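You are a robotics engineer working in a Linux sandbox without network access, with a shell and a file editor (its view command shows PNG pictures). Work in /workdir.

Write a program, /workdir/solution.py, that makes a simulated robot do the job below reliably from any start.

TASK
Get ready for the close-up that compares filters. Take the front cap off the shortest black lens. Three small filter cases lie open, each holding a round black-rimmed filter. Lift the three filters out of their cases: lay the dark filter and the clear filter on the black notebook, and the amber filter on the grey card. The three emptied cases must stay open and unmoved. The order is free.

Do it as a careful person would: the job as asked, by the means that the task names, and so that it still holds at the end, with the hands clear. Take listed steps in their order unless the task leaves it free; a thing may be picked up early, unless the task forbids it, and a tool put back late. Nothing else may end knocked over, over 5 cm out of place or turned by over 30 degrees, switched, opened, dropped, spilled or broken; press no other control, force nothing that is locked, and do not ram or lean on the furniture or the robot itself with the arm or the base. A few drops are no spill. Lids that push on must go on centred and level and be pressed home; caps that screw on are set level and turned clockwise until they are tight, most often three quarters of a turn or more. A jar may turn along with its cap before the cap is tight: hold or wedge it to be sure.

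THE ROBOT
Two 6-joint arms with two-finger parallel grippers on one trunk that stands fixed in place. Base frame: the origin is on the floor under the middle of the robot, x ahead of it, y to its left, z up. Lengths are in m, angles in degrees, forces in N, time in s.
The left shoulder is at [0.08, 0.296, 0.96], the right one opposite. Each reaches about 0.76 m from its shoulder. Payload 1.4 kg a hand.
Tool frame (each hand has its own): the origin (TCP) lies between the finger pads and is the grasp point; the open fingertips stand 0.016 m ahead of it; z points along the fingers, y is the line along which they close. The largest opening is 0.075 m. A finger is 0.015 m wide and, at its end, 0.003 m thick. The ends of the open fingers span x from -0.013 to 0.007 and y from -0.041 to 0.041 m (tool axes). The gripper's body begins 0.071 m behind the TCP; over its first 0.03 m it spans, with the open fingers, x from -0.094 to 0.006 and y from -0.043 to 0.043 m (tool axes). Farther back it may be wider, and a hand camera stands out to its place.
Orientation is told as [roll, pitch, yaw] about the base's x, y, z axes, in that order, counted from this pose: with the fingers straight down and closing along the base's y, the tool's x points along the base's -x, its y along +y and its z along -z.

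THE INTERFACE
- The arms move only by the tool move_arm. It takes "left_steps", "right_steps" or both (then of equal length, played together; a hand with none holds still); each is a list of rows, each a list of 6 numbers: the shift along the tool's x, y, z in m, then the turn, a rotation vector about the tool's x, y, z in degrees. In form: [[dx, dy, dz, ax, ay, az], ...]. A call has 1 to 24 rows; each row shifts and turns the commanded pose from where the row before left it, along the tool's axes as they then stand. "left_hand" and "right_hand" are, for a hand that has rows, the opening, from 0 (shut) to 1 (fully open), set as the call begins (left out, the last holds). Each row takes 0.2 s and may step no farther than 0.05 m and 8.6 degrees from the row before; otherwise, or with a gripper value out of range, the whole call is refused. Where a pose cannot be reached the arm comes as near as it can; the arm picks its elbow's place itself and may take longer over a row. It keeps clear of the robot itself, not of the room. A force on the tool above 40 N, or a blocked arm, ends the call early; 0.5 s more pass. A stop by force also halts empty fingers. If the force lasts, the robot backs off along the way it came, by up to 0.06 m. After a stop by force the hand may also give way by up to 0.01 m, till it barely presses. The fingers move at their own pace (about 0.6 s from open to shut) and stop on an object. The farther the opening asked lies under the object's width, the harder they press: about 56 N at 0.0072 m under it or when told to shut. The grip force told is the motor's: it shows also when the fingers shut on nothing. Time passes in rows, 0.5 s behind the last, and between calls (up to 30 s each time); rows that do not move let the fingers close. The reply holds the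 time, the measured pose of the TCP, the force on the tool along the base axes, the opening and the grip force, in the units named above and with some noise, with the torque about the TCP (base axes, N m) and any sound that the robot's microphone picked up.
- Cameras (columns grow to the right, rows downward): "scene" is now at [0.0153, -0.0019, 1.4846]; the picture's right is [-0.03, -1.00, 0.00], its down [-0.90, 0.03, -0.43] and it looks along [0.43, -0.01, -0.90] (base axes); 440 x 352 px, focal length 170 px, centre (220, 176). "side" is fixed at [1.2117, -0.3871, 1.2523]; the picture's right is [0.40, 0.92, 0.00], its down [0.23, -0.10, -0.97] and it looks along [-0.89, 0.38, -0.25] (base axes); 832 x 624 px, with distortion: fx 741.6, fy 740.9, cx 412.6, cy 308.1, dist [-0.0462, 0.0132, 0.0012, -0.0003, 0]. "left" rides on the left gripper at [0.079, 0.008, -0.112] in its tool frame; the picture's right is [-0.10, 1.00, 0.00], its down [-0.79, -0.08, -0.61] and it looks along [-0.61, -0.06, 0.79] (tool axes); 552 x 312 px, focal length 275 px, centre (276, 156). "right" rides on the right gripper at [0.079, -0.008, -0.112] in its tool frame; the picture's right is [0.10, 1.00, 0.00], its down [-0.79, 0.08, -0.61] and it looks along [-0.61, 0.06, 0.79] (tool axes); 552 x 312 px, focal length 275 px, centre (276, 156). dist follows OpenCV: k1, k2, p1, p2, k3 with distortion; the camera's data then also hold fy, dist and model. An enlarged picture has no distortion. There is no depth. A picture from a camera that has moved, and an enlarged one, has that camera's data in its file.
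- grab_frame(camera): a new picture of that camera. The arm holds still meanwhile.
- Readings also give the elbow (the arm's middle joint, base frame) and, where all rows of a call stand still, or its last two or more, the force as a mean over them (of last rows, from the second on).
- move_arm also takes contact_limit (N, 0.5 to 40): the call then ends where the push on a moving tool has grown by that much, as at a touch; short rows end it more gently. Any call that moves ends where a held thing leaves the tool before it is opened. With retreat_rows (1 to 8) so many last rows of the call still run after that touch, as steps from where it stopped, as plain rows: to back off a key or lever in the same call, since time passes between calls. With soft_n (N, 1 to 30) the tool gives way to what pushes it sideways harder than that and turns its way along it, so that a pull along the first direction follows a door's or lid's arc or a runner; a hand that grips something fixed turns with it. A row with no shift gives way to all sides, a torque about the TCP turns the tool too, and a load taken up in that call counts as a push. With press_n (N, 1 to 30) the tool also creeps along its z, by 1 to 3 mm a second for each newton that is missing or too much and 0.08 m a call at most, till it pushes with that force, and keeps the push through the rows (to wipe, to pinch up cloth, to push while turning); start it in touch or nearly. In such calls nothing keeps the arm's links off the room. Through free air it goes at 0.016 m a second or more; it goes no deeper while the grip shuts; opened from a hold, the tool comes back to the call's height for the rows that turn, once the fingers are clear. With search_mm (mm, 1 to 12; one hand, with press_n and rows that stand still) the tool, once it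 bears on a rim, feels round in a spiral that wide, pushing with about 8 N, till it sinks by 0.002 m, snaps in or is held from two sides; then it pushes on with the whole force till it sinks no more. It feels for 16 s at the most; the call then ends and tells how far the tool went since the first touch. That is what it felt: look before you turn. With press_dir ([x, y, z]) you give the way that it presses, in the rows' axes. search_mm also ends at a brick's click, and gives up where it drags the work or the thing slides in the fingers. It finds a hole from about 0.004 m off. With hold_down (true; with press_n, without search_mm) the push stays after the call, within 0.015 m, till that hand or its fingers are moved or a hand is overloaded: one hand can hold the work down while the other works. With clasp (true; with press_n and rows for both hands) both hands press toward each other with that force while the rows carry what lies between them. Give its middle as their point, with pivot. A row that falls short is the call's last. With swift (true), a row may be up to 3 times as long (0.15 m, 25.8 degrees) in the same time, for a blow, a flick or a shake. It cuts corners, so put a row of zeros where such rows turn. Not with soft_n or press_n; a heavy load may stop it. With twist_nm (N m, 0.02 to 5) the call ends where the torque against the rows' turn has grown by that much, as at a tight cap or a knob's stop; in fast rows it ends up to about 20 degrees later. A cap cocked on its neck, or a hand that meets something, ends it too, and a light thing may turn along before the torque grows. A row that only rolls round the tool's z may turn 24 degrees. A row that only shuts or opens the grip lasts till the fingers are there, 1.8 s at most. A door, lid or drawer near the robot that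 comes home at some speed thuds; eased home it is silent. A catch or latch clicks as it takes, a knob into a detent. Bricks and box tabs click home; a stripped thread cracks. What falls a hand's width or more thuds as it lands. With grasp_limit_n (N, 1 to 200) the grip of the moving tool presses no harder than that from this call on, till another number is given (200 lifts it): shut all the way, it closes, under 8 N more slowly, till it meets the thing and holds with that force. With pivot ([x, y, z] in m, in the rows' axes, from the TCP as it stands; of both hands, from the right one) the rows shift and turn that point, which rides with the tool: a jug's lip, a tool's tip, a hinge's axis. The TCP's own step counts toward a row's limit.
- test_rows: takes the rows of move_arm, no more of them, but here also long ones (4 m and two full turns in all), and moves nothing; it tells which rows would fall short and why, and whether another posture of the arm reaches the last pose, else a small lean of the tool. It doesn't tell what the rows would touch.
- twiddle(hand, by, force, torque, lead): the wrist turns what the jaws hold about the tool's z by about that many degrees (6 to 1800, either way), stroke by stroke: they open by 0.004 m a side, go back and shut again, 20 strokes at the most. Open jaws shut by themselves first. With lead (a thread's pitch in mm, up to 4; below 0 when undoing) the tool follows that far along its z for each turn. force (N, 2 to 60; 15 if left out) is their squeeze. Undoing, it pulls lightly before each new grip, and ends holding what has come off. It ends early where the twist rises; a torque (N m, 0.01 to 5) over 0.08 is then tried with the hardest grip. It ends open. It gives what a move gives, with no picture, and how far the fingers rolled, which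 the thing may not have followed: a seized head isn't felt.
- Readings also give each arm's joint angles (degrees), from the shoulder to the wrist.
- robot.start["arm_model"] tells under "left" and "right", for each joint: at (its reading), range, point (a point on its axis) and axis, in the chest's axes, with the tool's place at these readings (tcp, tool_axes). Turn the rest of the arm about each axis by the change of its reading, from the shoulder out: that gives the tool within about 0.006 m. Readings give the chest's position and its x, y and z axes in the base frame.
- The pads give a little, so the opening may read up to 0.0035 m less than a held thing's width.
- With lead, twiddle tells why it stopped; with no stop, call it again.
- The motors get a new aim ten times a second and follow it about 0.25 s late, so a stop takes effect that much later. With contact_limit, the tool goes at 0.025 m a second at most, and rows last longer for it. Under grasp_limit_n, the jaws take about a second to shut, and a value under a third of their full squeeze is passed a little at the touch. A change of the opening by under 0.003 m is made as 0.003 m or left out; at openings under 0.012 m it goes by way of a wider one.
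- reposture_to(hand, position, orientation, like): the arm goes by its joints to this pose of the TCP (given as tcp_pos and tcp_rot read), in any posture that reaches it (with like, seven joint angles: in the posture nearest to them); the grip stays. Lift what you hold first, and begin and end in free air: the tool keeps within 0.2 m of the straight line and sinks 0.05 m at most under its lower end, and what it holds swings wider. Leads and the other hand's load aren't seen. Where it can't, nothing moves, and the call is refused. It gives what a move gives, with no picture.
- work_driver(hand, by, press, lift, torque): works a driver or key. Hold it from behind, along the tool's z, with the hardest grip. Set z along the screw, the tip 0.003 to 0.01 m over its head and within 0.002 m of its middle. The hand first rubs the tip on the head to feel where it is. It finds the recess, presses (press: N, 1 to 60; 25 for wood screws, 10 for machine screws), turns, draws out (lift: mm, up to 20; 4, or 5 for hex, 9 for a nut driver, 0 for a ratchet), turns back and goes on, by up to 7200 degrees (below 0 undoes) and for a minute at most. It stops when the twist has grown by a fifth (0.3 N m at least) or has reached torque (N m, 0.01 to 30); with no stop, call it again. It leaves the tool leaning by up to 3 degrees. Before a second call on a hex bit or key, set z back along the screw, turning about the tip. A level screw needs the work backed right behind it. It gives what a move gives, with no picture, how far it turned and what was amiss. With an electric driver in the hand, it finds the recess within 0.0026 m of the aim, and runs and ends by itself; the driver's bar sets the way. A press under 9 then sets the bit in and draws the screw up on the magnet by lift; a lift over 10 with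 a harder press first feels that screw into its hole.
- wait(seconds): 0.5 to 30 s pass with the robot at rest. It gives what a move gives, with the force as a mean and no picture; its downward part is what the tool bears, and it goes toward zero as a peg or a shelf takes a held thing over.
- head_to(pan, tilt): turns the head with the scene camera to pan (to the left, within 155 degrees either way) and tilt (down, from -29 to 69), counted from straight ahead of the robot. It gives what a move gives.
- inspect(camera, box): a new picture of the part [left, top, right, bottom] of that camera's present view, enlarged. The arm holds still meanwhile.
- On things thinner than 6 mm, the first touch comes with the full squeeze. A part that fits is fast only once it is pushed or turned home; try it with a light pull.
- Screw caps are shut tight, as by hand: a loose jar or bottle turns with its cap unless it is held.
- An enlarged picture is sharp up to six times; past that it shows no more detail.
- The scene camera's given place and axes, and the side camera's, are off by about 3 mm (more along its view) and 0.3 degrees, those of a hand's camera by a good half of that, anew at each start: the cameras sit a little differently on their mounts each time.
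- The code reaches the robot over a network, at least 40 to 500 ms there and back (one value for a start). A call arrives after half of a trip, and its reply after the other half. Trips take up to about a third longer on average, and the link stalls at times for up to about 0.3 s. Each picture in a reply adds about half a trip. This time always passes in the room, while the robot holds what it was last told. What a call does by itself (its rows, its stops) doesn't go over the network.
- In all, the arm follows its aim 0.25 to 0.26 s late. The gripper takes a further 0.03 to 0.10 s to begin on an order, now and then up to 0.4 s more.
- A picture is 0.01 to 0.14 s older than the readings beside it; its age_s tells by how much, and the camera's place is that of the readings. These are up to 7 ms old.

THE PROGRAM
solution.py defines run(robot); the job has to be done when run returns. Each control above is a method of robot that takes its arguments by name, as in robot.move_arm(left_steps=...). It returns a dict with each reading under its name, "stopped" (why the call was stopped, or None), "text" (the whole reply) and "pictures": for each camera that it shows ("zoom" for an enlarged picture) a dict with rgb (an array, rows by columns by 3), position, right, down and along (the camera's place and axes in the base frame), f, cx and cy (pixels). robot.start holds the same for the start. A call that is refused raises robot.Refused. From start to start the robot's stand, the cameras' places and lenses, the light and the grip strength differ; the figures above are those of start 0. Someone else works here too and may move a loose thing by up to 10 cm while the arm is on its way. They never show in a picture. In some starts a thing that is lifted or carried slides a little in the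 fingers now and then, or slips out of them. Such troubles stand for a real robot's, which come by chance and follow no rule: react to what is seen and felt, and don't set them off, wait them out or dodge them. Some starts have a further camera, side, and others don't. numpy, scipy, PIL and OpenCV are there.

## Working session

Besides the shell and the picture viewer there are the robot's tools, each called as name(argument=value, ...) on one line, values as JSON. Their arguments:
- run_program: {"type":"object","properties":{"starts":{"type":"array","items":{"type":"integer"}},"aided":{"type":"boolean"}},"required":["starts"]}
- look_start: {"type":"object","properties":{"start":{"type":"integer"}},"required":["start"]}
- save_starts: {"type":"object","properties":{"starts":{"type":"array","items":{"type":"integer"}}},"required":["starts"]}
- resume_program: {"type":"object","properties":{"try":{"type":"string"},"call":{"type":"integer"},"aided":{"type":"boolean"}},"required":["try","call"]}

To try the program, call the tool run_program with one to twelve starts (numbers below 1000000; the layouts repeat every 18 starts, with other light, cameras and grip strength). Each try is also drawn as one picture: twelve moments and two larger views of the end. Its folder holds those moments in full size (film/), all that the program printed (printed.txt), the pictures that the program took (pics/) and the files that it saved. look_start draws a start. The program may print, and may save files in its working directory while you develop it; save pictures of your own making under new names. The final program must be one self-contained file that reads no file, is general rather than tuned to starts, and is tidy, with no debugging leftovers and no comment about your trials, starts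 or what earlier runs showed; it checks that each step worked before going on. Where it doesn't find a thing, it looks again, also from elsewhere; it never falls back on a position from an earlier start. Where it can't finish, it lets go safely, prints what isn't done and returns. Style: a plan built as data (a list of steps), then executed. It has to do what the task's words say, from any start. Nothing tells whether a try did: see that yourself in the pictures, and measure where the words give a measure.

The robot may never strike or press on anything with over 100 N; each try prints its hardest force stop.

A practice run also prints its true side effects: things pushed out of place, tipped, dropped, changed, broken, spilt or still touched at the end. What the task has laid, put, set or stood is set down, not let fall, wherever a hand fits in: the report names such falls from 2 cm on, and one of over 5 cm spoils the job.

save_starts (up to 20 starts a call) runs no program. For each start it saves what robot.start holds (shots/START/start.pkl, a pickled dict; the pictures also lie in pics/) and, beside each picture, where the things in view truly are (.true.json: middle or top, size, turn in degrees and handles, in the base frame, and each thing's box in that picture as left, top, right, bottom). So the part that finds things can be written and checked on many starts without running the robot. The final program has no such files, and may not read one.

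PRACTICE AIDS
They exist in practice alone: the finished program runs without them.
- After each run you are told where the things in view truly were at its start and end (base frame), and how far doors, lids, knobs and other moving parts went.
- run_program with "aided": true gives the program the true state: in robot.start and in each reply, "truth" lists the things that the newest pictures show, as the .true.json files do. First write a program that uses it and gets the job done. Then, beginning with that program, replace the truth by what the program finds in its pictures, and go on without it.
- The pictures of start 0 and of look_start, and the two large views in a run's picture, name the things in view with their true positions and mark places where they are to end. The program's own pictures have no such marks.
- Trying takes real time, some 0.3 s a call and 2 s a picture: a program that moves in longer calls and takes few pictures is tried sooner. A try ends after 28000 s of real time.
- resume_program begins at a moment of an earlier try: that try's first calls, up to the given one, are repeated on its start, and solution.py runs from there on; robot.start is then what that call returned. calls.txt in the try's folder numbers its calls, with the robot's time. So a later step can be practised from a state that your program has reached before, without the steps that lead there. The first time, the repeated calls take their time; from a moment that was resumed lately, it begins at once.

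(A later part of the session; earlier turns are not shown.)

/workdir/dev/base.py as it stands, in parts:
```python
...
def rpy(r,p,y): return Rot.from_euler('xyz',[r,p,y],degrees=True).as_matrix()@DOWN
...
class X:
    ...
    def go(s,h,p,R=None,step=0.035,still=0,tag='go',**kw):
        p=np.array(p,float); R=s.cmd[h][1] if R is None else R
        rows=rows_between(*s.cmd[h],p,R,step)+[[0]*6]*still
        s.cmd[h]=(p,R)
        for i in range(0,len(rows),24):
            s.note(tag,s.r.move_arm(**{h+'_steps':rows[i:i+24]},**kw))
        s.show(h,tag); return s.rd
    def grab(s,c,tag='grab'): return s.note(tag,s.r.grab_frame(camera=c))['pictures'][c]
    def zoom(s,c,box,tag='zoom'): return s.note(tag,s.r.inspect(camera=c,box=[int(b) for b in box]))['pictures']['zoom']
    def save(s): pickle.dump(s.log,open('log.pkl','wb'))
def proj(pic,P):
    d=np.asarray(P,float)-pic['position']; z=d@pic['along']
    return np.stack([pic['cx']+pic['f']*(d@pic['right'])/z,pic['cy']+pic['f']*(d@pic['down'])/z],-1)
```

```bash
cd /workdir; ls -R runs/003_start0 | head -60; cat runs/003_start0/printed.txt | cut -c1-300; cat runs/003_start0/calls.txt | cut -c1-200
```

```text
runs/003_start0:
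calls.txt
film
film.png
log.pkl
pics
printed.txt
solution.py

runs/003_start0/film:
00_0s.png
01_0s.png
02_5s.png
03_5s.png
04_5s.png
05_10s.png
06_10s.png
07_12s.png
08_12s.png
09_12s.png
10_14s.png
11_14s.png

runs/003_start0/pics:
000_left.json
000_left.png
000_right.json
000_right.png
000_scene.json
000_scene.png
000_side.json
000_side.png
010_scene.json
010_scene.png
011_zoom.json
011_zoom.png
012_zoom.json
012_zoom.png
013_zoom.json
013_zoom.png
014_zoom.json
014_zoom.png
015_zoom.json
015_zoom.png
017_left.json
017_left.png
go left t 1.6 cmd [0.3008 0.246  1.0348] pos [0.3003, 0.2462, 1.0332] [0.1, -0.6, 0.1] F [-4.4, 0.8, -2.8] w 0.0751 0.0 q [10.8, 4.3, 0.0, 87.9, 87.3, 90.2, 11.0] None []
go left t 2.9 cmd [0.3008 0.246  1.0348] pos [0.3004, 0.2461, 1.0333] [0.1, -0.6, 0.1] F [-2.7, 0.9, -1.9] w 0.0751 0.0 q [10.8, 4.3, 0.0, 87.8, 87.3, 90.2, 11.0] None []
go left t 5.2 cmd [0.25 0.52 1.03] pos [0.2484, 0.5185, 1.0284] [0.5, -0.5, 30.1] F [-3.0, -5.2, -2.7] w 0.0751 0.0 q [-46.6, 13.3, 0.0, 78.5, 87.5, 90.4, -16.4] None []
go right t 6.8 cmd [ 0.3001 -0.2461  1.0344] pos [0.2991, -0.247, 1.033] [-0.2, -0.5, -0.1] F [-5.5, -1.0, -4.2] w 0.0751 0.1 q [10.8, 4.1, 0.0, 88.1, 87.3, 90.3, 10.9] None []
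go right t 8.1 cmd [ 0.3001 -0.2461  1.0344] pos [0.2993, -0.247, 1.033] [-0.2, -0.6, -0.1] F [-3.1, -0.2, -3.0] w 0.0751 0.1 q [10.8, 4.1, 0.0, 88.1, 87.3, 90.3, 10.9] None []
go right t 10.3 cmd [ 0.25 -0.52  1.03] pos [0.2505, -0.5076, 1.0286] [-0.3, -0.2, -28.9] F [-3.0, 5.2, -4.9] w 0.0751 0.1 q [-44.9, 12.1, 0.0, 79.9, 87.6, 90.2, -16.0] None []
time_s: 10.3
left_tcp_pos: [0.2486, 0.519, 1.0281]
left_tcp_rot: [0.5, -0.5, 30.0]
left_ft_force: [-3.0, -3.2, -1.4]
left_ft_torque: [0.03, 0.0, 0.06]
left_gripper_width: 0.0751
left_finger_force: 0.0
left_joint angles: [-46.6, 13.4, 0.0, 78.5, 87.5, 90.3, -16.6]
left_elbow: [0.1161, 0.359, 1.2171]
right_tcp_pos: [0.2505, -0.5076, 1.0286]
right_tcp_rot: [-0.3, -0.2, -28.9]
right_ft_force: [-3.0, 5.2, -4.9]
right_ft_torque: [-0.07, 0.02, -0.06]
right_gripper_width: 0.0751
right_finger_force: 0.1
right_joint angles: [-44.9, 12.1, 0.0, 79.9, 87.6, 90.2, -16.0]
right_elbow: [0.1131, -0.3529, 1.2181]
right hand out of reach, approached as far as the arm can: row 8 (row 8: joint 4 at its end (1 is at the shoulder); short by 0.012 m and 1.0 degrees)
right joints allow a turn about the tool's z of: [140.0, -100.0]
chest position: [0.0, -0.0002, 0.96]
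chest axes: [[1.0, 0.0, 0.0], [0.0, 1.0, 0.0], [0.0, 0.0, 1.0]]
head pan, tilt: [-1.8, 64.4]
time_s: 11.6
left_tcp_pos: [0.2486, 0.5192, 1.028]
left_tcp_rot: [0.5, -0.5, 30.0]
left_ft_force: [-2.1, -3.5, -2.4]
left_ft_torque: [0.04, -0.04, 0.03]
left_gripper_width: 0.0751
left_finger_force: 0.2
left_joint angles: [-46.6, 13.4, 0.0, 78.5, 87.5, 90.3, -16.6]
left_elbow: [0.1161, 0.359, 1.2171]
right_tcp_pos: [0.2505, -0.5077, 1.0287]
right_tcp_rot: [-0.4, -0.3, -28.8]
right_ft_force: [-1.8, 2.8, -2.7]
right_ft_torque: [-0.06, -0.03, -0.02]
right_gripper_width: 0.0751
right_finger_force: 0.1
right_joint angles: [-44.9, 12.1, 0.0, 79.9, 87.6, 90.3, -16.0]
right_elbow: [0.1131, -0.3529, 1.2181]
chest position: [0.0, -0.0002, 0.96]
chest axes: [[1.0, 0.0, 0.0], [0.0, 1.0, 0.0], [0.0, 0.0, 1.0]]
head pan, tilt: [0.0, 50.0] []
{'position': array([ 0.0309, -0.    ,  1.5021]), 'right': array([-7.e-04, -1.e+00,  0.e+00]), 'down': array([-7.662e-01,  5.000e-04, -6.426e-01]), 'along': array([ 6.426e-01, -4.000e-04, -7.662e-01]), 'f': 1193.7, 'cx': 790.2, 'cy': 154.9, 'age_s': 0.046, 'rgb': (352, 440, 3)}
{'position': array([ 0.0309, -0.    ,  1.5021]), 'right': array([-7.e-04, -1.e+00,  0.e+00]), 'down': array([-7.662e-01,  5.000e-04, -6.426e-01]), 'along': array([ 6.426e-01, -4.000e-04, -7.662e-01]), 'f': 1193.7, 'cx': 628.3, 'cy': 154.9, 'age_s': 0.045, 'rgb': (352, 440, 3)}
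{'position': array([ 0.031 , -0.    ,  1.5021]), 'right': array([-7.e-04, -1.e+00,  0.e+00]), 'down': array([-7.662e-01,  5.000e-04, -6.426e-01]), 'along': array([ 6.426e-01, -4.000e-04, -7.662e-01]), 'f': 1193.7, 'cx': -117.9, 'cy': 161.9, 'age_s': 0.021, 'rgb': (352, 440, 3)}
{'position': array([ 0.031 , -0.    ,  1.5021]), 'right': array([-7.e-04, -1.e+00,  0.e+00]), 'down': array([-7.662e-01,  5.000e-04, -6.426e-01]), 'along': array([ 6.426e-01, -4.000e-04, -7.662e-01]), 'f': 1193.7, 'cx': 22.9, 'cy': 161.9, 'age_s': 0.05, 'rgb': (352, 440, 3)}
{'position': array([ 0.031 , -0.    ,  1.5021]), 'right': array([-7.e-04, -1.e+00,  0.e+00]), 'down': array([-7.662e-01,  5.000e-04, -6.426e-01]), 'along': array([ 6.426e-01, -4.000e-04, -7.662e-01]), 'f': 1193.7, 'cx': -315.0, 'cy': 126.7, 'age_s': 0.029, 'rgb': (352, 440, 3)}
go left t 14.1 cmd [0.51 0.26 1.03] pos [0.2794, 0.4872, 1.0278] [0.3, -0.5, 26.0] F [-3.2, -2.1, -3.1] w 0.0751 0.0 q [-38.5, 13.6, 0.0, 78.4, 87.5, 90.1, -12.5] None []
Traceback (most recent call last):
  File "solution.py", line 53, in run
    z=x.zoom(h,[u-80,max(0,v-70),u+80,min(312,v+70)]); print({k:(b if k!='rgb' else b.shape) for k,b in z.items()})
  File "solution.py", line 30, in zoom
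    def zoom(s,c,box,tag='zoom'): return s.note(tag,s.r.inspect(camera=c,box=[int(b) for b in box]))['pictures']['zoom']
                                                    ~~~~~~~~~~~^^^^^^^^^^^^^^^^^^^^^^^^^^^^^^^^^^^^
Refused: -62 is not a number from 0 to 552
1 1.6 s move_arm
2 2.9 s move_arm
3 5.2 s move_arm
4 6.8 s move_arm
5 8.1 s move_arm
6 10.3 s move_arm
7 11.6 s head_to
8 11.8 s grab_frame
9 12.0 s inspect
10 12.2 s inspect
11 12.4 s inspect
12 12.6 s inspect
13 12.9 s inspect
14 14.1 s move_arm
15 14.2 s grab_frame
```

```bash
cd /workdir; python3 -c "
import cv2,numpy as np
d='runs/003_start0/pics/'
ims=[cv2.imread(d+f) for f in ['010_scene.png']+['%03d_zoom.png'%i for i in range(11,16)]]
cv2.imwrite('/tmp/a.png',np.vstack([np.hstack(ims[:3]),np.hstack(ims[3:])]))"
cat > dev/kin.py <<'E'
import numpy as np
from scipy.spatial.transform import Rotation as Rot
class Kin:
    def __init__(s,model,chest=(0,0,0.96)):
        k=[i for i,a in enumerate(model['axis']) if np.linalg.norm(a)>0.5]; s.k=k
        s.at=np.radians(np.array(model['at'])[k]); s.rng=np.radians(np.array(model['range'])[k])
        s.pt=np.array(model['point'])[k]+chest; s.ax=np.array(model['axis'])[k]; s.ax/=np.linalg.norm(s.ax,axis=1)[:,None]
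        s.tcp=np.array(model['tcp'])+chest; s.R=Rot.from_matrix(np.array(model['tool_axes']).T).as_matrix()
    def fk(s,q):
        R=np.eye(3);t=np.zeros(3);A=[];P=[]
        for i in range(len(q)):
            A.append(R@s.ax[i]);P.append(R@s.pt[i]+t)
            Ri=Rot.from_rotvec(s.ax[i]*(q[i]-s.at[i])).as_matrix()
            t=t+R@(s.pt[i]-Ri@s.pt[i]);R=R@Ri
        p=R@s.tcp+t
        A=np.array(A);P=np.array(P)
        return p,R@s.R,np.vstack([np.cross(A,p-P).T,A.T])
    def ik(s,p,R,q=None):
        q=s.at.copy() if q is None else q.copy()
        for _ in range(60):
            p0,R0,J=s.fk(q); e=np.r_[p-p0,Rot.from_matrix(R@R0.T).as_rotvec()]
            if np.linalg.norm(e)<1e-5: return q
            dq=np.linalg.solve(J.T@J+1e-5*np.eye(6),J.T@e); q+=dq*min(1,0.3/np.abs(dq).max())
        return None
E
cat > /tmp/ws.py <<'E'
import sys;sys.path.insert(0,'dev')
from base import *; from kin import *
d=pickle.load(open('shots/0/start.pkl','rb'))
K=Kin(d['arm_model']['left'])
for pitch in(0,-15,-30):
  print('pitch',pitch)
  for x,y in((0.3,0.25),(0.42,0.3),(0.51,0.26),(0.56,0.36),(0.48,0.1),(0.55,0.05),(0.62,0.3),(0.62,0.0),(0.45,-0.05)):
    out=[]
    for z in(0.92,0.98,1.02,1.06,1.1,1.15):
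        q=K.ik(np.array([x,y,z]),rpy(0,pitch,0))
        out.append(None if q is None else tuple(int(v) for v in np.degrees(q[[1,2,3]])))
    print(x,y,out)
E
python3 /tmp/ws.py
```

```text
pitch 0
0.3 0.25 [(5, 112, 61), (3, 100, 75), (4, 91, 84), (6, 79, 94), (10, 65, 104), (21, 35, 123)]
0.42 0.3 [(30, 79, 69), (30, 65, 83), (33, 52, 94), (42, 26, 111), None, None]
0.51 0.26 [(65, 16, 97), None, None, None, None, None]
0.56 0.36 [None, None, None, None, None, None]
0.48 0.1 [None, None, None, None, None, None]
0.55 0.05 [None, None, None, None, None, None]
0.62 0.3 [None, None, None, None, None, None]
0.62 0.0 [None, None, None, None, None, None]
0.45 -0.05 [None, None, None, None, None, None]
pitch -15
0.3 0.25 [(-8, 125, 48), (-10, 113, 62), (-9, 103, 71), (-7, 92, 80), (-3, 78, 89), (4, 56, 104)]
0.42 0.3 [(16, 99, 49), (14, 86, 63), (16, 76, 72), (19, 62, 83), (25, 42, 96), None]
0.51 0.26 [(37, 67, 59), (39, 51, 74), (46, 28, 90), None, None, None]
0.56 0.36 [(55, 35, 73), None, None, None, None, None]
0.48 0.1 [(41, 60, 64), (45, 40, 80), None, None, None, None]
0.55 0.05 [None, None, None, None, None, None]
0.62 0.3 [None, None, None, None, None, None]
0.62 0.0 [None, None, None, None, None, None]
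0.45 -0.05 [None, None, None, None, None, None]
pitch -30
0.3 0.25 [(-22, 138, 34), (-23, 125, 49), (-22, 115, 57), (-20, 105, 66), (-17, 92, 74), (-10, 74, 86)]
0.42 0.3 [(3, 117, 29), (1, 105, 43), (1, 96, 52), (3, 85, 61), (6, 71, 71), (14, 48, 87)]
0.51 0.26 [(23, 92, 34), (21, 80, 47), (22, 70, 57), (25, 56, 67), (34, 32, 83), None]
0.56 0.36 [(34, 74, 40), (35, 60, 54), (38, 45, 65), None, None, None]
0.48 0.1 [(27, 85, 39), (26, 73, 53), (28, 61, 63), (33, 44, 75), None, None]
0.55 0.05 [(51, 46, 55), None, None, None, None, None]
0.62 0.3 [(51, 46, 52), None, None, None, None, None]
0.62 0.0 [None, None, None, None, None, None]
0.45 -0.05 [(46, 54, 57), (52, 29, 76), None, None, None, None]
```

View /tmp/a.png

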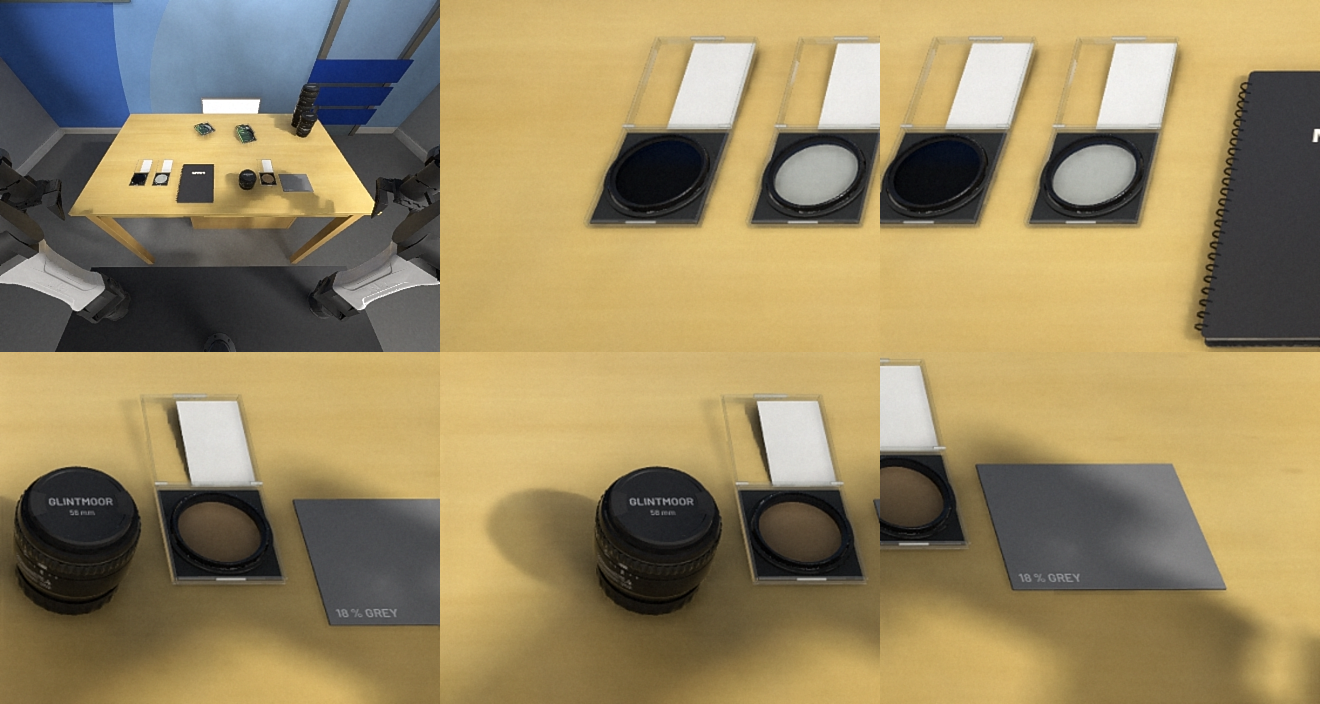

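```bash
cd /workdir; cat dev/base.py > solution.py; cat >> solution.py <<'E'
def run(robot):
    x=X(robot)
    try:
        for h,s in(('left',1),('right',-1)):
            p,R=x.cmd[h]
            x.go(h,p+[0,0,0.12],rpy(0,0,0))
            x.go(h,p+[0.05,0,0.15],rpy(0,-25,0))
        for h,P in(('left',[0.51,0.26,0.91]),('left',[0.51,0.36,0.91]),('right',[0.51,-0.22,0.91]),('right',[0.48,-0.12,0.969])):
            P=np.array(P)
            for d,pitch in(([-0.06,0,0.07],-12),([-0.03,0,0.05],-25),([-0.008,0,0.025],-25)):
                x.go(h,P+d,rpy(0,pitch,0),still=2)
                pic=x.grab(h); u,v=proj(pic,P)
                z=x.zoom(h,[max(0,u-100),max(0,v-57),min(552,u+100),min(312,v+57)]); print({k:(b if k!='rgb' else b.shape) for k,b in z.items()})
            x.go(h,P+[-0.06,0,0.12],rpy(0,-25,0))
        print(x.rd['text'])
    finally: x.save()
E
```

```text
(no output)
```

run_program(starts=[0])

```text
start 0: the program ran to its end; ended at 35 s after 44 calls; force stops 0; side effects: none; picture: runs/004_start0/film.png
truly, at the start (base frame, m): standard prime lens middle [0.48, -0.12, 0.936], turned -90.0 degrees; 58mm neutral density filter middle [0.511, 0.36, 0.907], turned 115.0 degrees; notebook middle [0.49, 0.1, 0.906], turned -90.0 degrees; 58mm UV filter middle [0.51, 0.26, 0.907], turned 55.0 degrees; 58mm warming filter middle [0.51, -0.22, 0.907], turned 115.0 degrees; plastic grey card middle [0.49, -0.34, 0.901], turned -90.0 degrees; 58mm UV filter case middle [0.51, 0.26, 0.904], turned 90.0 degrees; 58mm warming filter case middle [0.51, -0.22, 0.904], turned 90.0 degrees; standard prime rear cap middle [0.48, -0.12, 0.907], turned -90.0 degrees; standard lens focus ring middle [0.48, -0.12, 0.949], turned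 to 0.0 degrees (shut 0.0, open 110.0); standard prime front cap middle [0.48, -0.12, 0.965], turned -90.0 degrees; 58mm neutral density filter case middle [0.51, 0.36, 0.904], turned 90.0 degrees; 58mm UV filter case lid middle [0.589, 0.26, 0.905], turned to 175.0 degrees (shut 0.0, open 175.0); 58mm warming filter case lid middle [0.589, -0.22, 0.905], turned to 175.0 degrees (shut 0.0, open 175.0); 58mm neutral density filter case lid middle [0.589, 0.36, 0.905], turned to 175.0 degrees (shut 0.0, open 175.0)
truly, at the end (base frame, m): standard prime lens middle [0.48, -0.12, 0.936], turned -90.0 degrees; 58mm neutral density filter middle [0.511, 0.36, 0.907], turned 115.0 degrees; notebook middle [0.49, 0.1, 0.906], turned -90.0 degrees; 58mm UV filter middle [0.51, 0.26, 0.907], turned 55.0 degrees; 58mm warming filter middle [0.51, -0.22, 0.907], turned 115.0 degrees; plastic grey card middle [0.49, -0.34, 0.901], turned -90.0 degrees; standard prime front cap middle [0.48, -0.12, 0.965], turned -90.0 degrees; 58mm neutral density filter case middle [0.51, 0.36, 0.904], turned 90.0 degrees; standard lens focus ring middle [0.48, -0.12, 0.949], turned to 0.0 degrees (shut 0.0, open 110.0); 58mm UV filter case middle [0.51, 0.26, 0.904], turned 90.0 degrees; standard prime focus switch middle [0.485, -0.158, 0.931], slid to 0.0 (shut 0.0, open 0.004); 58mm neutral density filter case lid middle [0.589, 0.36, 0.905], turned to 175.0 degrees (shut 0.0, open 175.0); standard prime rear cap middle [0.48, -0.12, 0.907], turned -90.0 degrees; 58mm UV filter case lid middle [0.589, 0.26, 0.905], turned to 175.0 degrees (shut 0.0, open 175.0); 58mm warming filter case middle [0.51, -0.22, 0.904], turned 90.0 degrees; 58mm warming filter case lid middle [0.589, -0.22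, 0.905], turned to 175.0 degrees (shut 0.0, open 175.0)
truly, parts that move: standard lens focus ring turns from 0 (shut) to 110 (open) degrees: 0 at the start, 0 to 0 on the way, 0 at the end; 58mm UV filter case lid turns from 0 (shut) to 175 (open) degrees: 175 at the start, 175 to 175 on the way, 175 at the end; 58mm warming filter case lid turns from 0 (shut) to 175 (open) degrees: 175 at the start, 175 to 175 on the way, 175 at the end; 58mm neutral density filter case lid turns from 0 (shut) to 175 (open) degrees: 175 at the start, 175 to 175 on the way, 175 at the end; 58mm polarizing filter case lid turns from 0 (shut) to 175 (open) degrees: -0 at the start, -0 to -0 on the way, -0 at the end; 58mm polarizer ring turns from 0 (shut) to 360 (open) degrees: 0 at the start, 0 to 0 on the way, 0 at the end; 77mm polarizing filter case lid turns from 0 (shut) to 175 (open) degrees: -0 at the start, -0 to -0 on the way, -0 at the end; standard prime focus switch slides from 0 (shut) to 4 (open) mm: 0 at the start, 0 to 0 on the way, 0 at the end
276.0, 'cy': 270.9, 'age_s': 0.034, 'rgb': (312, 552, 3)}
go right t 28.1 cmd [ 0.45 -0.22  1.03] pos [0.4511, -0.2195, 1.0234] [0.0, -24.1, 0.1] F [-0.1, 0.0, -2.9] w 0.0751 0.0 q [12.5, 16.4, 0.0, 76.5, 63.5, 95.0, 11.4] None []
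go right t 29.4 cmd [ 0.42  -0.12   1.039] pos [0.4202, -0.1251, 1.0381] [0.1, -13.1, 0.3] F [-5.5, -2.9, -4.3] w 0.0751 0.0 q [25.6, 31.2, 0.0, 50.0, 86.9, 95.5, 24.7] None []
{'position': array([ 0.3176, -0.1335,  1.13  ]), 'right': array([-0.0994,  0.9949, -0.0207]), 'down': array([0.6272, 0.0788, 0.7748]), 'along': array([ 0.7725,  0.0641, -0.6318]), 'f': 752.6, 'cx': 276.0, 'cy': 229.9, 'age_s': 0.022, 'rgb': (312, 552, 3)}
go right t 31.3 cmd [ 0.45  -0.12   1.019] pos [0.451, -0.123, 1.0149] [0.2, -24.9, -0.5] F [3.8, 1.8, 1.8] w 0.0751 0.0 q [26.1, 23.8, 0.0, 68.3, 65.3, 100.7, 24.4] None []
{'position': array([ 0.332 , -0.1304,  1.0838]), 'right': array([-0.08  ,  0.9961, -0.0372]), 'down': array([0.4568, 0.0698, 0.8869]), 'along': array([ 0.8859,  0.0539, -0.4605]), 'f': 752.6, 'cx': 265.1, 'cy': 292.8, 'age_s': 0.046, 'rgb': (312, 552, 3)}
go right t 33.0 cmd [ 0.472 -0.12   0.994] pos [0.4711, -0.1222, 0.9978] [0.2, -26.0, -0.4] F [-1.3, 0.0, 1.4] w 0.0751 0.0 q [25.1, 26.5, 0.0, 68.5, 61.1, 100.7, 23.2] None []
{'position': array([ 0.3504, -0.1299,  1.0645]), 'right': array([-0.0825,  0.9959, -0.0387]), 'down': array([0.4392, 0.0712, 0.8956]), 'along': array([ 0.8946,  0.0569, -0.4432]), 'f': 752.6, 'cx': 265.1, 'cy': 290.1, 'age_s': 0.047, 'rgb': (312, 552, 3)}
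go right t 34.9 cmd [ 0.42  -0.12   1.089] pos [0.4211, -0.1227, 1.0814] [-0.1, -24.7, 0.1] F [-1.0, -1.4, -3.8] w 0.0751 0.1 q [28.1, 23.4, 0.0, 52.7, 81.9, 101.5, 25.8] None []
time_s: 34.9
left_tcp_pos: [0.4521, 0.3608, 1.0244]
left_tcp_rot: [-0.1, -24.5, 0.3]
left_ft_force: [1.0, 0.4, -0.6]
left_ft_torque: [0.01, -0.05, 0.06]
left_gripper_width: 0.0751
left_finger_force: 0.1
left_joint angles: [-9.5, 15.4, 0.0, 77.6, 62.8, 86.1, -8.4]
left_elbow: [0.1491, 0.3149, 1.215]
right_tcp_pos: [0.4211, -0.1227, 1.0814]
right_tcp_rot: [-0.1, -24.7, 0.1]
right_ft_force: [-1.0, -1.4, -3.8]
right_ft_torque: [0.09, -0.03, 0.08]
right_gripper_width: 0.0751
right_finger_force: 0.1
right_joint angles: [28.1, 23.4, 0.0, 52.7, 81.9, 101.5, 25.8]
right_elbow: [0.1699, -0.241, 1.2019]
right joints allow a turn about the tool's z of: [90.0, -150.0]
chest position: [0.0, -0.0002, 0.96]
chest axes: [[1.0, 0.0, 0.0], [0.0, 1.0, 0.0], [0.0, 0.0, 1.0]]
head pan, tilt: [-1.8, 64.4]
```

```bash
cd /workdir; grep ^go runs/004_start0/printed.txt | cut -c1-200; python3 -c "
import cv2,numpy as np,pickle
L=pickle.load(open('runs/004_start0/log.pkl','rb'))
g=[list(r['pictures'].values())[0]['rgb'][::-1,::-1,::-1] for t,r,c in L if t=='grab']
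z=[list(r['pictures'].values())[0]['rgb'][::-1,::-1,::-1] for t,r,c in L if t=='zoom']
cv2.imwrite('/tmp/a.png',np.vstack([np.hstack(g[i*3:i*3+3]) for i in range(4)]))
cv2.imwrite('/tmp/b.png',np.vstack([np.hstack(z[i*3:i*3+3]) for i in range(4)]))"
```

```text
go left t 1.4 cmd [0.3008 0.246  1.0048] pos [0.3004, 0.2461, 1.0] [0.3, 0.5, 0.1] F [-1.4, 0.3, -2.6] w 0.0751 0.0 q [10.8, 4.4, 0.0, 95.6, 80.6, 90.2, 11.0] None []
go left t 2.9 cmd [0.3508 0.246  1.0348] pos [0.3498, 0.2457, 1.0335] [-0.2, -24.6, 0.1] F [1.3, 1.3, 2.1] w 0.0751 0.1 q [11.7, -6.9, 0.0, 99.6, 63.1, 94.7, 10.7] None []
go right t 4.4 cmd [ 0.3001 -0.2461  1.0044] pos [0.2987, -0.2469, 0.9997] [-0.4, 0.5, -0.1] F [-2.5, 0.5, -3.6] w 0.0751 0.0 q [10.8, 4.0, 0.0, 96.1, 80.5, 90.3, 10.9] None []
go right t 5.8 cmd [ 0.3501 -0.2461  1.0344] pos [0.3497, -0.246, 1.0343] [0.4, -24.4, -0.6] F [2.9, 0.0, 2.3] w 0.0751 0.1 q [11.6, -6.7, 0.0, 99.1, 63.6, 94.6, 11.1] None []
go left t 7.7 cmd [0.45 0.26 0.98] pos [0.4484, 0.2586, 0.9819] [0.2, -12.4, 0.0] F [-5.8, 0.6, -1.9] w 0.0751 0.0 q [6.0, 24.9, 0.0, 72.8, 69.9, 91.5, 5.9] None []
go left t 9.6 cmd [0.48 0.26 0.96] pos [0.4793, 0.2578, 0.9563] [-0.4, -24.3, 0.2] F [4.5, -0.2, 1.3] w 0.0751 0.1 q [6.0, 20.2, 0.0, 86.8, 48.8, 92.2, 5.7] None []
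go left t 11.3 cmd [0.502 0.26  0.935] pos [0.499, 0.2578, 0.9362] [-0.3, -24.9, 0.2] F [-4.8, 0.2, -1.1] w 0.0751 0.1 q [5.8, 24.5, 0.0, 85.5, 45.2, 92.2, 5.4] None []
go left t 13.2 cmd [0.45 0.26 1.03] pos [0.4504, 0.2601, 1.023] [0.0, -24.1, -0.1] F [1.4, 1.5, -1.9] w 0.0751 0.0 q [6.3, 14.6, 0.0, 79.0, 62.4, 92.5, 5.6] None []
go left t 15.1 cmd [0.45 0.36 0.98] pos [0.4485, 0.3599, 0.9828] [0.3, -12.5, 0.3] F [-4.9, -1.2, -3.0] w 0.0751 0.1 q [-8.5, 25.4, 0.0, 71.8, 70.4, 88.5, -8.0] None []
go left t 17.2 cmd [0.48 0.36 0.96] pos [0.4803, 0.3595, 0.9568] [0.1, -24.5, -0.2] F [4.2, 0.9, 1.4] w 0.0751 0.0 q [-8.6, 20.8, 0.0, 85.9, 49.1, 86.4, -8.0] None []
go left t 18.9 cmd [0.502 0.36  0.935] pos [0.4981, 0.3603, 0.9366] [0.1, -24.9, -0.2] F [-5.8, -0.8, -0.9] w 0.0751 0.1 q [-8.4, 24.8, 0.0, 84.9, 45.6, 86.5, -7.8] None []
go left t 20.8 cmd [0.45 0.36 1.03] pos [0.4518, 0.3606, 1.0235] [-0.1, -24.3, 0.3] F [0.2, -0.9, -2.1] w 0.0751 0.1 q [-9.5, 15.5, 0.0, 77.7, 62.8, 86.1, -8.4] None []
go right t 22.6 cmd [ 0.45 -0.22  0.98] pos [0.4483, -0.2203, 0.9825] [-0.4, -12.5, 0.2] F [-5.9, -0.8, -1.5] w 0.0751 0.1 q [11.6, 26.3, 0.0, 70.6, 70.8, 92.8, 11.2] None []
go right t 24.5 cmd [ 0.48 -0.22  0.96] pos [0.4792, -0.2197, 0.9567] [0.1, -24.1, -0.1] F [2.2, 1.1, 0.1] w 0.0751 0.0 q [11.6, 21.7, 0.0, 84.6, 50.0, 94.7, 10.7] None []
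go right t 26.2 cmd [ 0.502 -0.22   0.935] pos [0.4978, -0.22, 0.9364] [0.0, -24.6, -0.2] F [-2.6, -0.5, 0.4] w 0.0751 0.1 q [11.1, 25.8, 0.0, 83.5, 46.6, 94.7, 10.3] None []
go right t 28.1 cmd [ 0.45 -0.22  1.03] pos [0.4511, -0.2195, 1.0234] [0.0, -24.1, 0.1] F [-0.1, 0.0, -2.9] w 0.0751 0.0 q [12.5, 16.4, 0.0, 76.5, 63.5, 95.0, 11.4] None []
go right t 29.4 cmd [ 0.42  -0.12   1.039] pos [0.4202, -0.1251, 1.0381] [0.1, -13.1, 0.3] F [-5.5, -2.9, -4.3] w 0.0751 0.0 q [25.6, 31.2, 0.0, 50.0, 86.9, 95.5, 24.7] None []
go right t 31.3 cmd [ 0.45  -0.12   1.019] pos [0.451, -0.123, 1.0149] [0.2, -24.9, -0.5] F [3.8, 1.8, 1.8] w 0.0751 0.0 q [26.1, 23.8, 0.0, 68.3, 65.3, 100.7, 24.4] None []
go right t 33.0 cmd [ 0.472 -0.12   0.994] pos [0.4711, -0.1222, 0.9978] [0.2, -26.0, -0.4] F [-1.3, 0.0, 1.4] w 0.0751 0.0 q [25.1, 26.5, 0.0, 68.5, 61.1, 100.7, 23.2] None []
go right t 34.9 cmd [ 0.42  -0.12   1.089] pos [0.4211, -0.1227, 1.0814] [-0.1, -24.7, 0.1] F [-1.0, -1.4, -3.8] w 0.0751 0.1 q [28.1, 23.4, 0.0, 52.7, 81.9, 101.5, 25.8] None []
```

View /tmp/a.png

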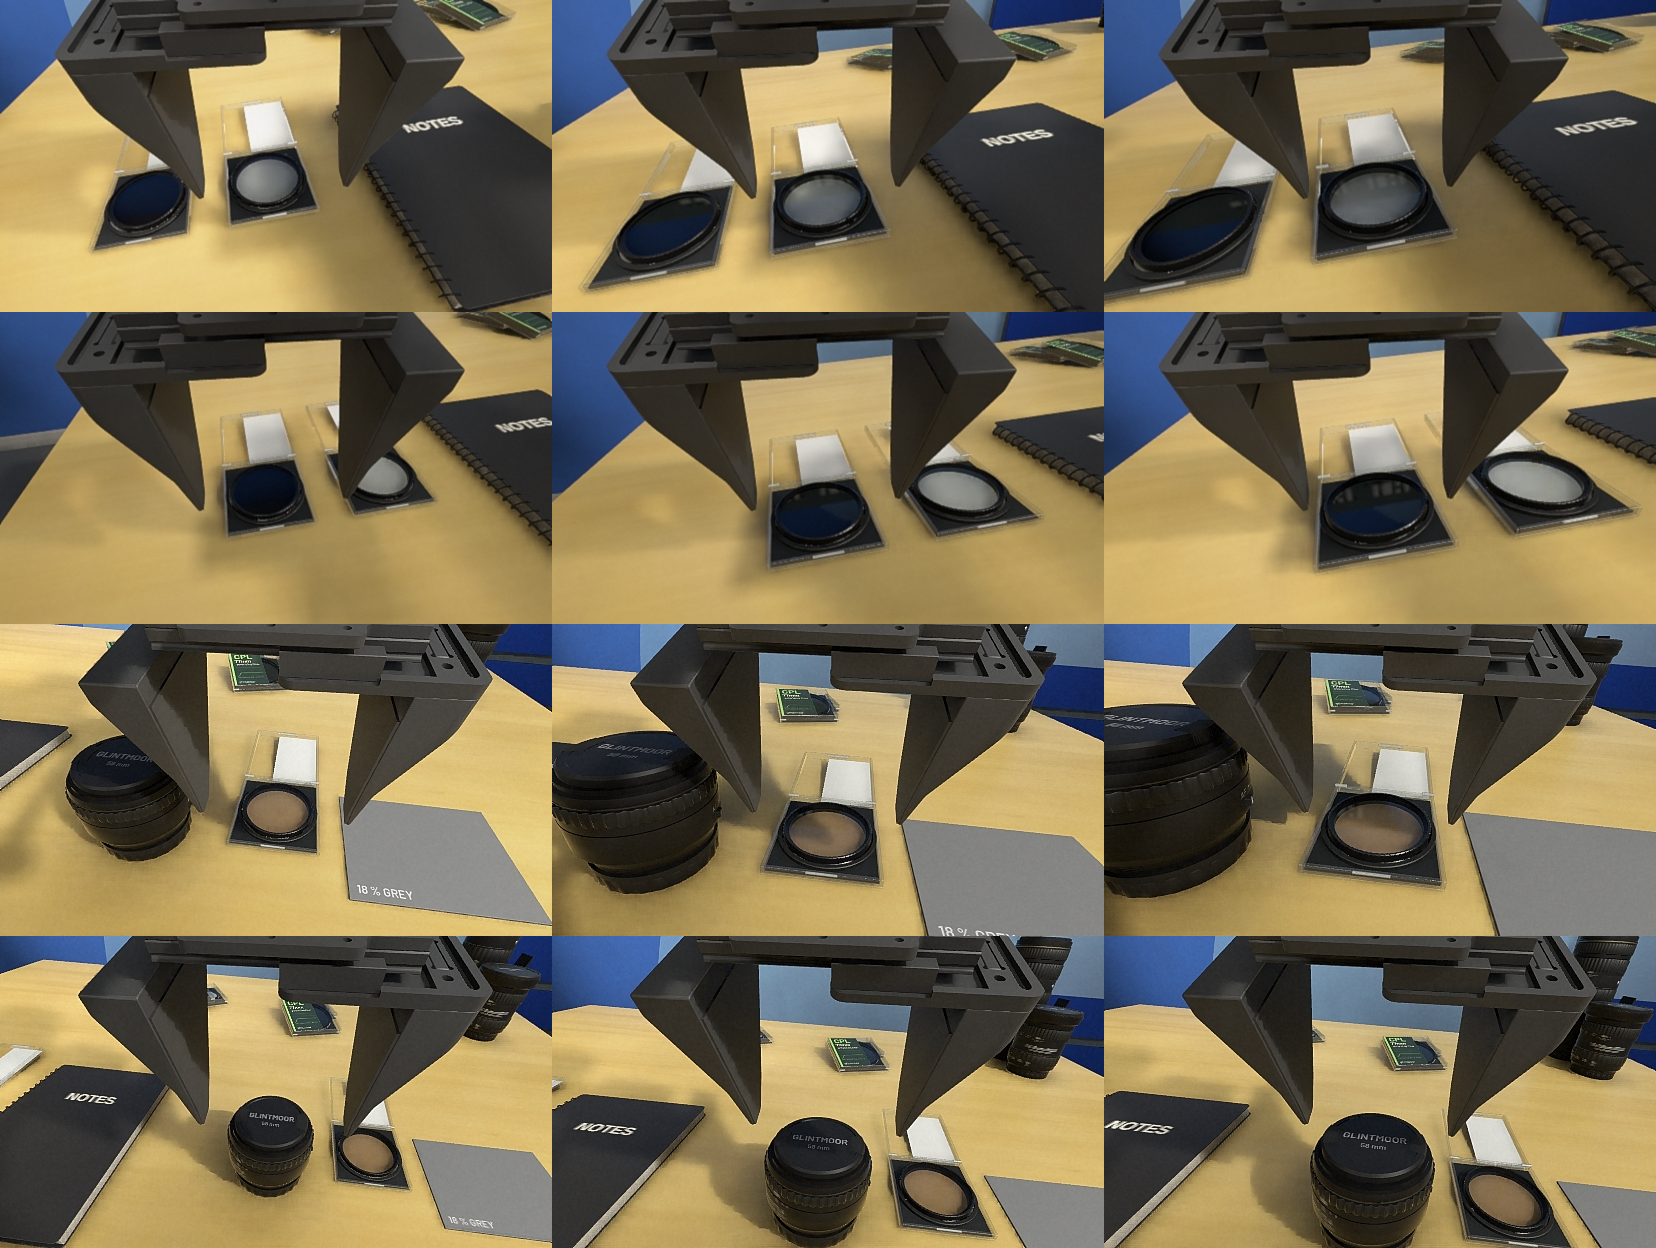

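View /tmp/b.png

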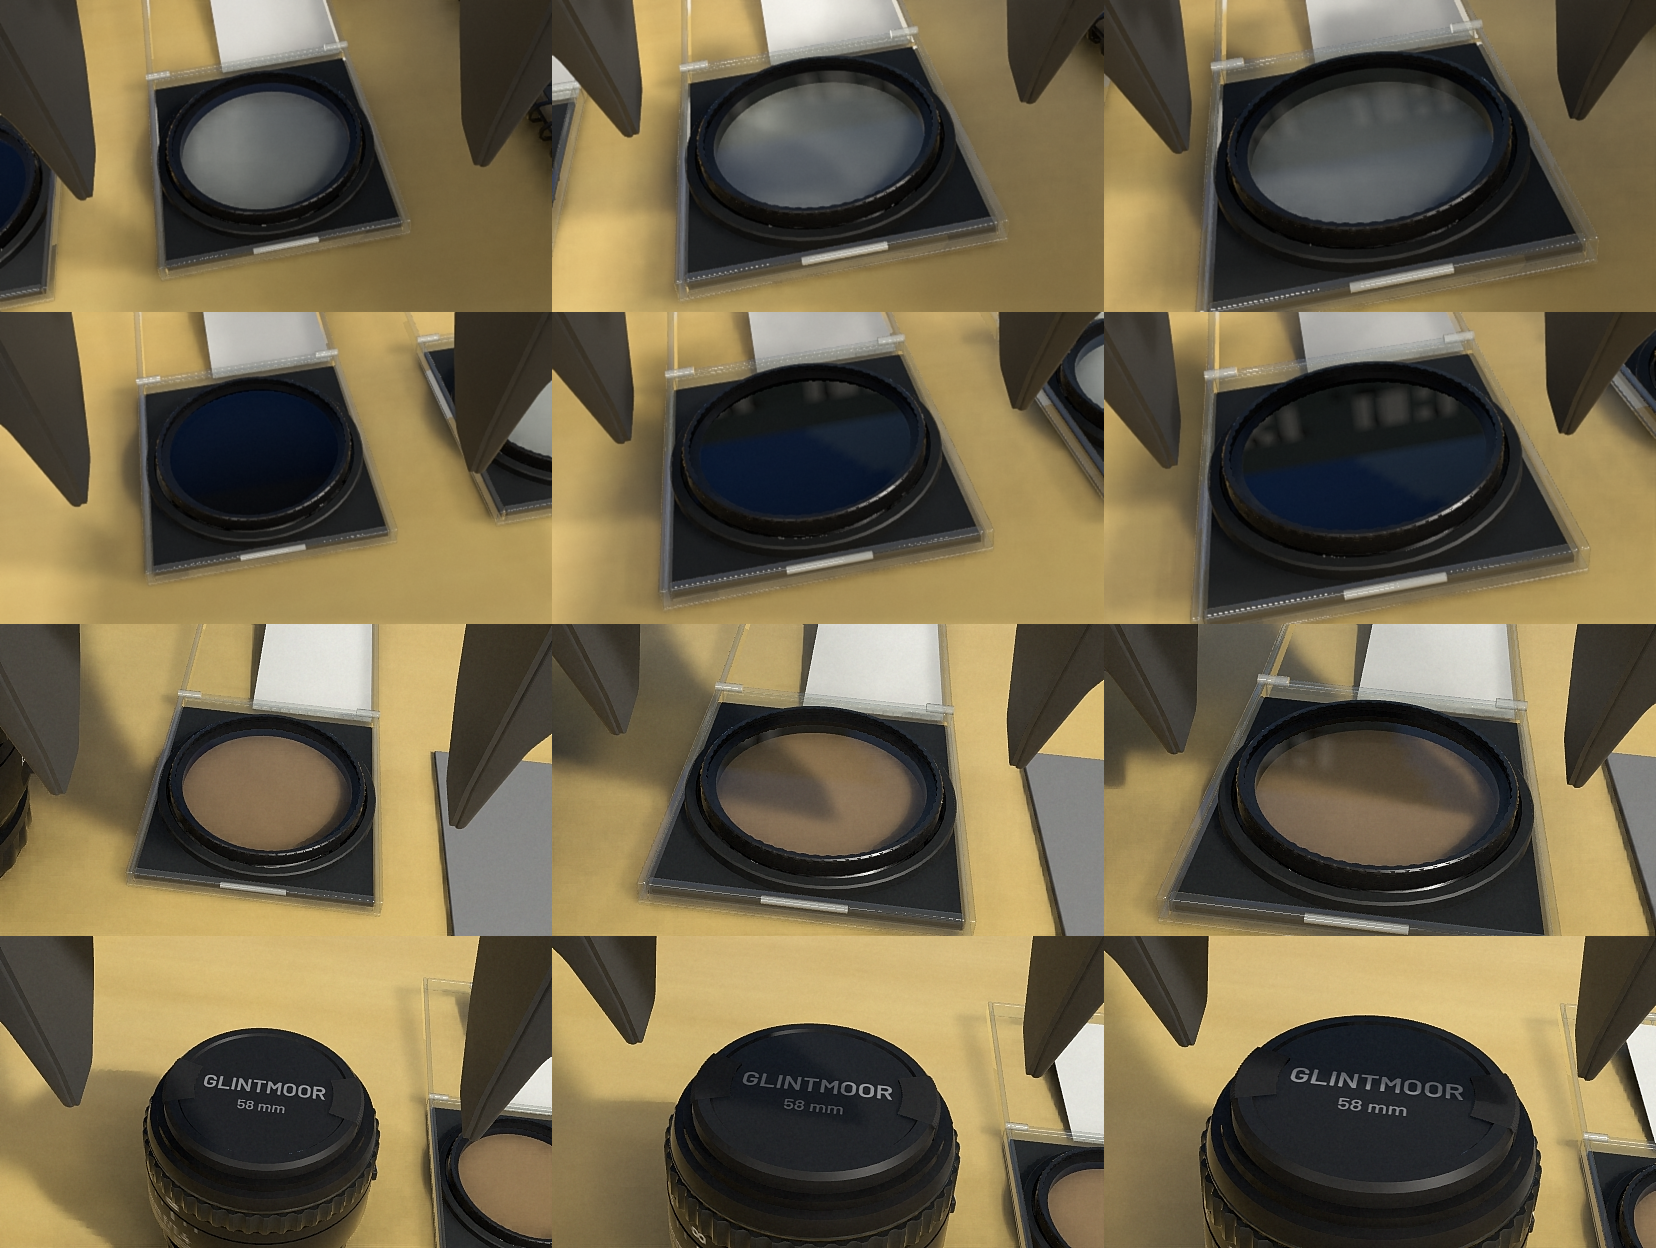

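```bash
cd /workdir; python3 -c "
import cv2,numpy as np,pickle
L=pickle.load(open('runs/004_start0/log.pkl','rb'))
z=[list(r['pictures'].values())[0]['rgb'][::-1,::-1,::-1] for t,r,c in L if t=='zoom']
g=lambda a:cv2.resize((255*(a/255.)**0.5).astype(np.uint8),None,fx=2.5,fy=2.5,interpolation=cv2.INTER_CUBIC)
cv2.imwrite('/tmp/a.png',np.vstack([g(z[7]),g(z[11])]))"
```

```text
(no output)
```

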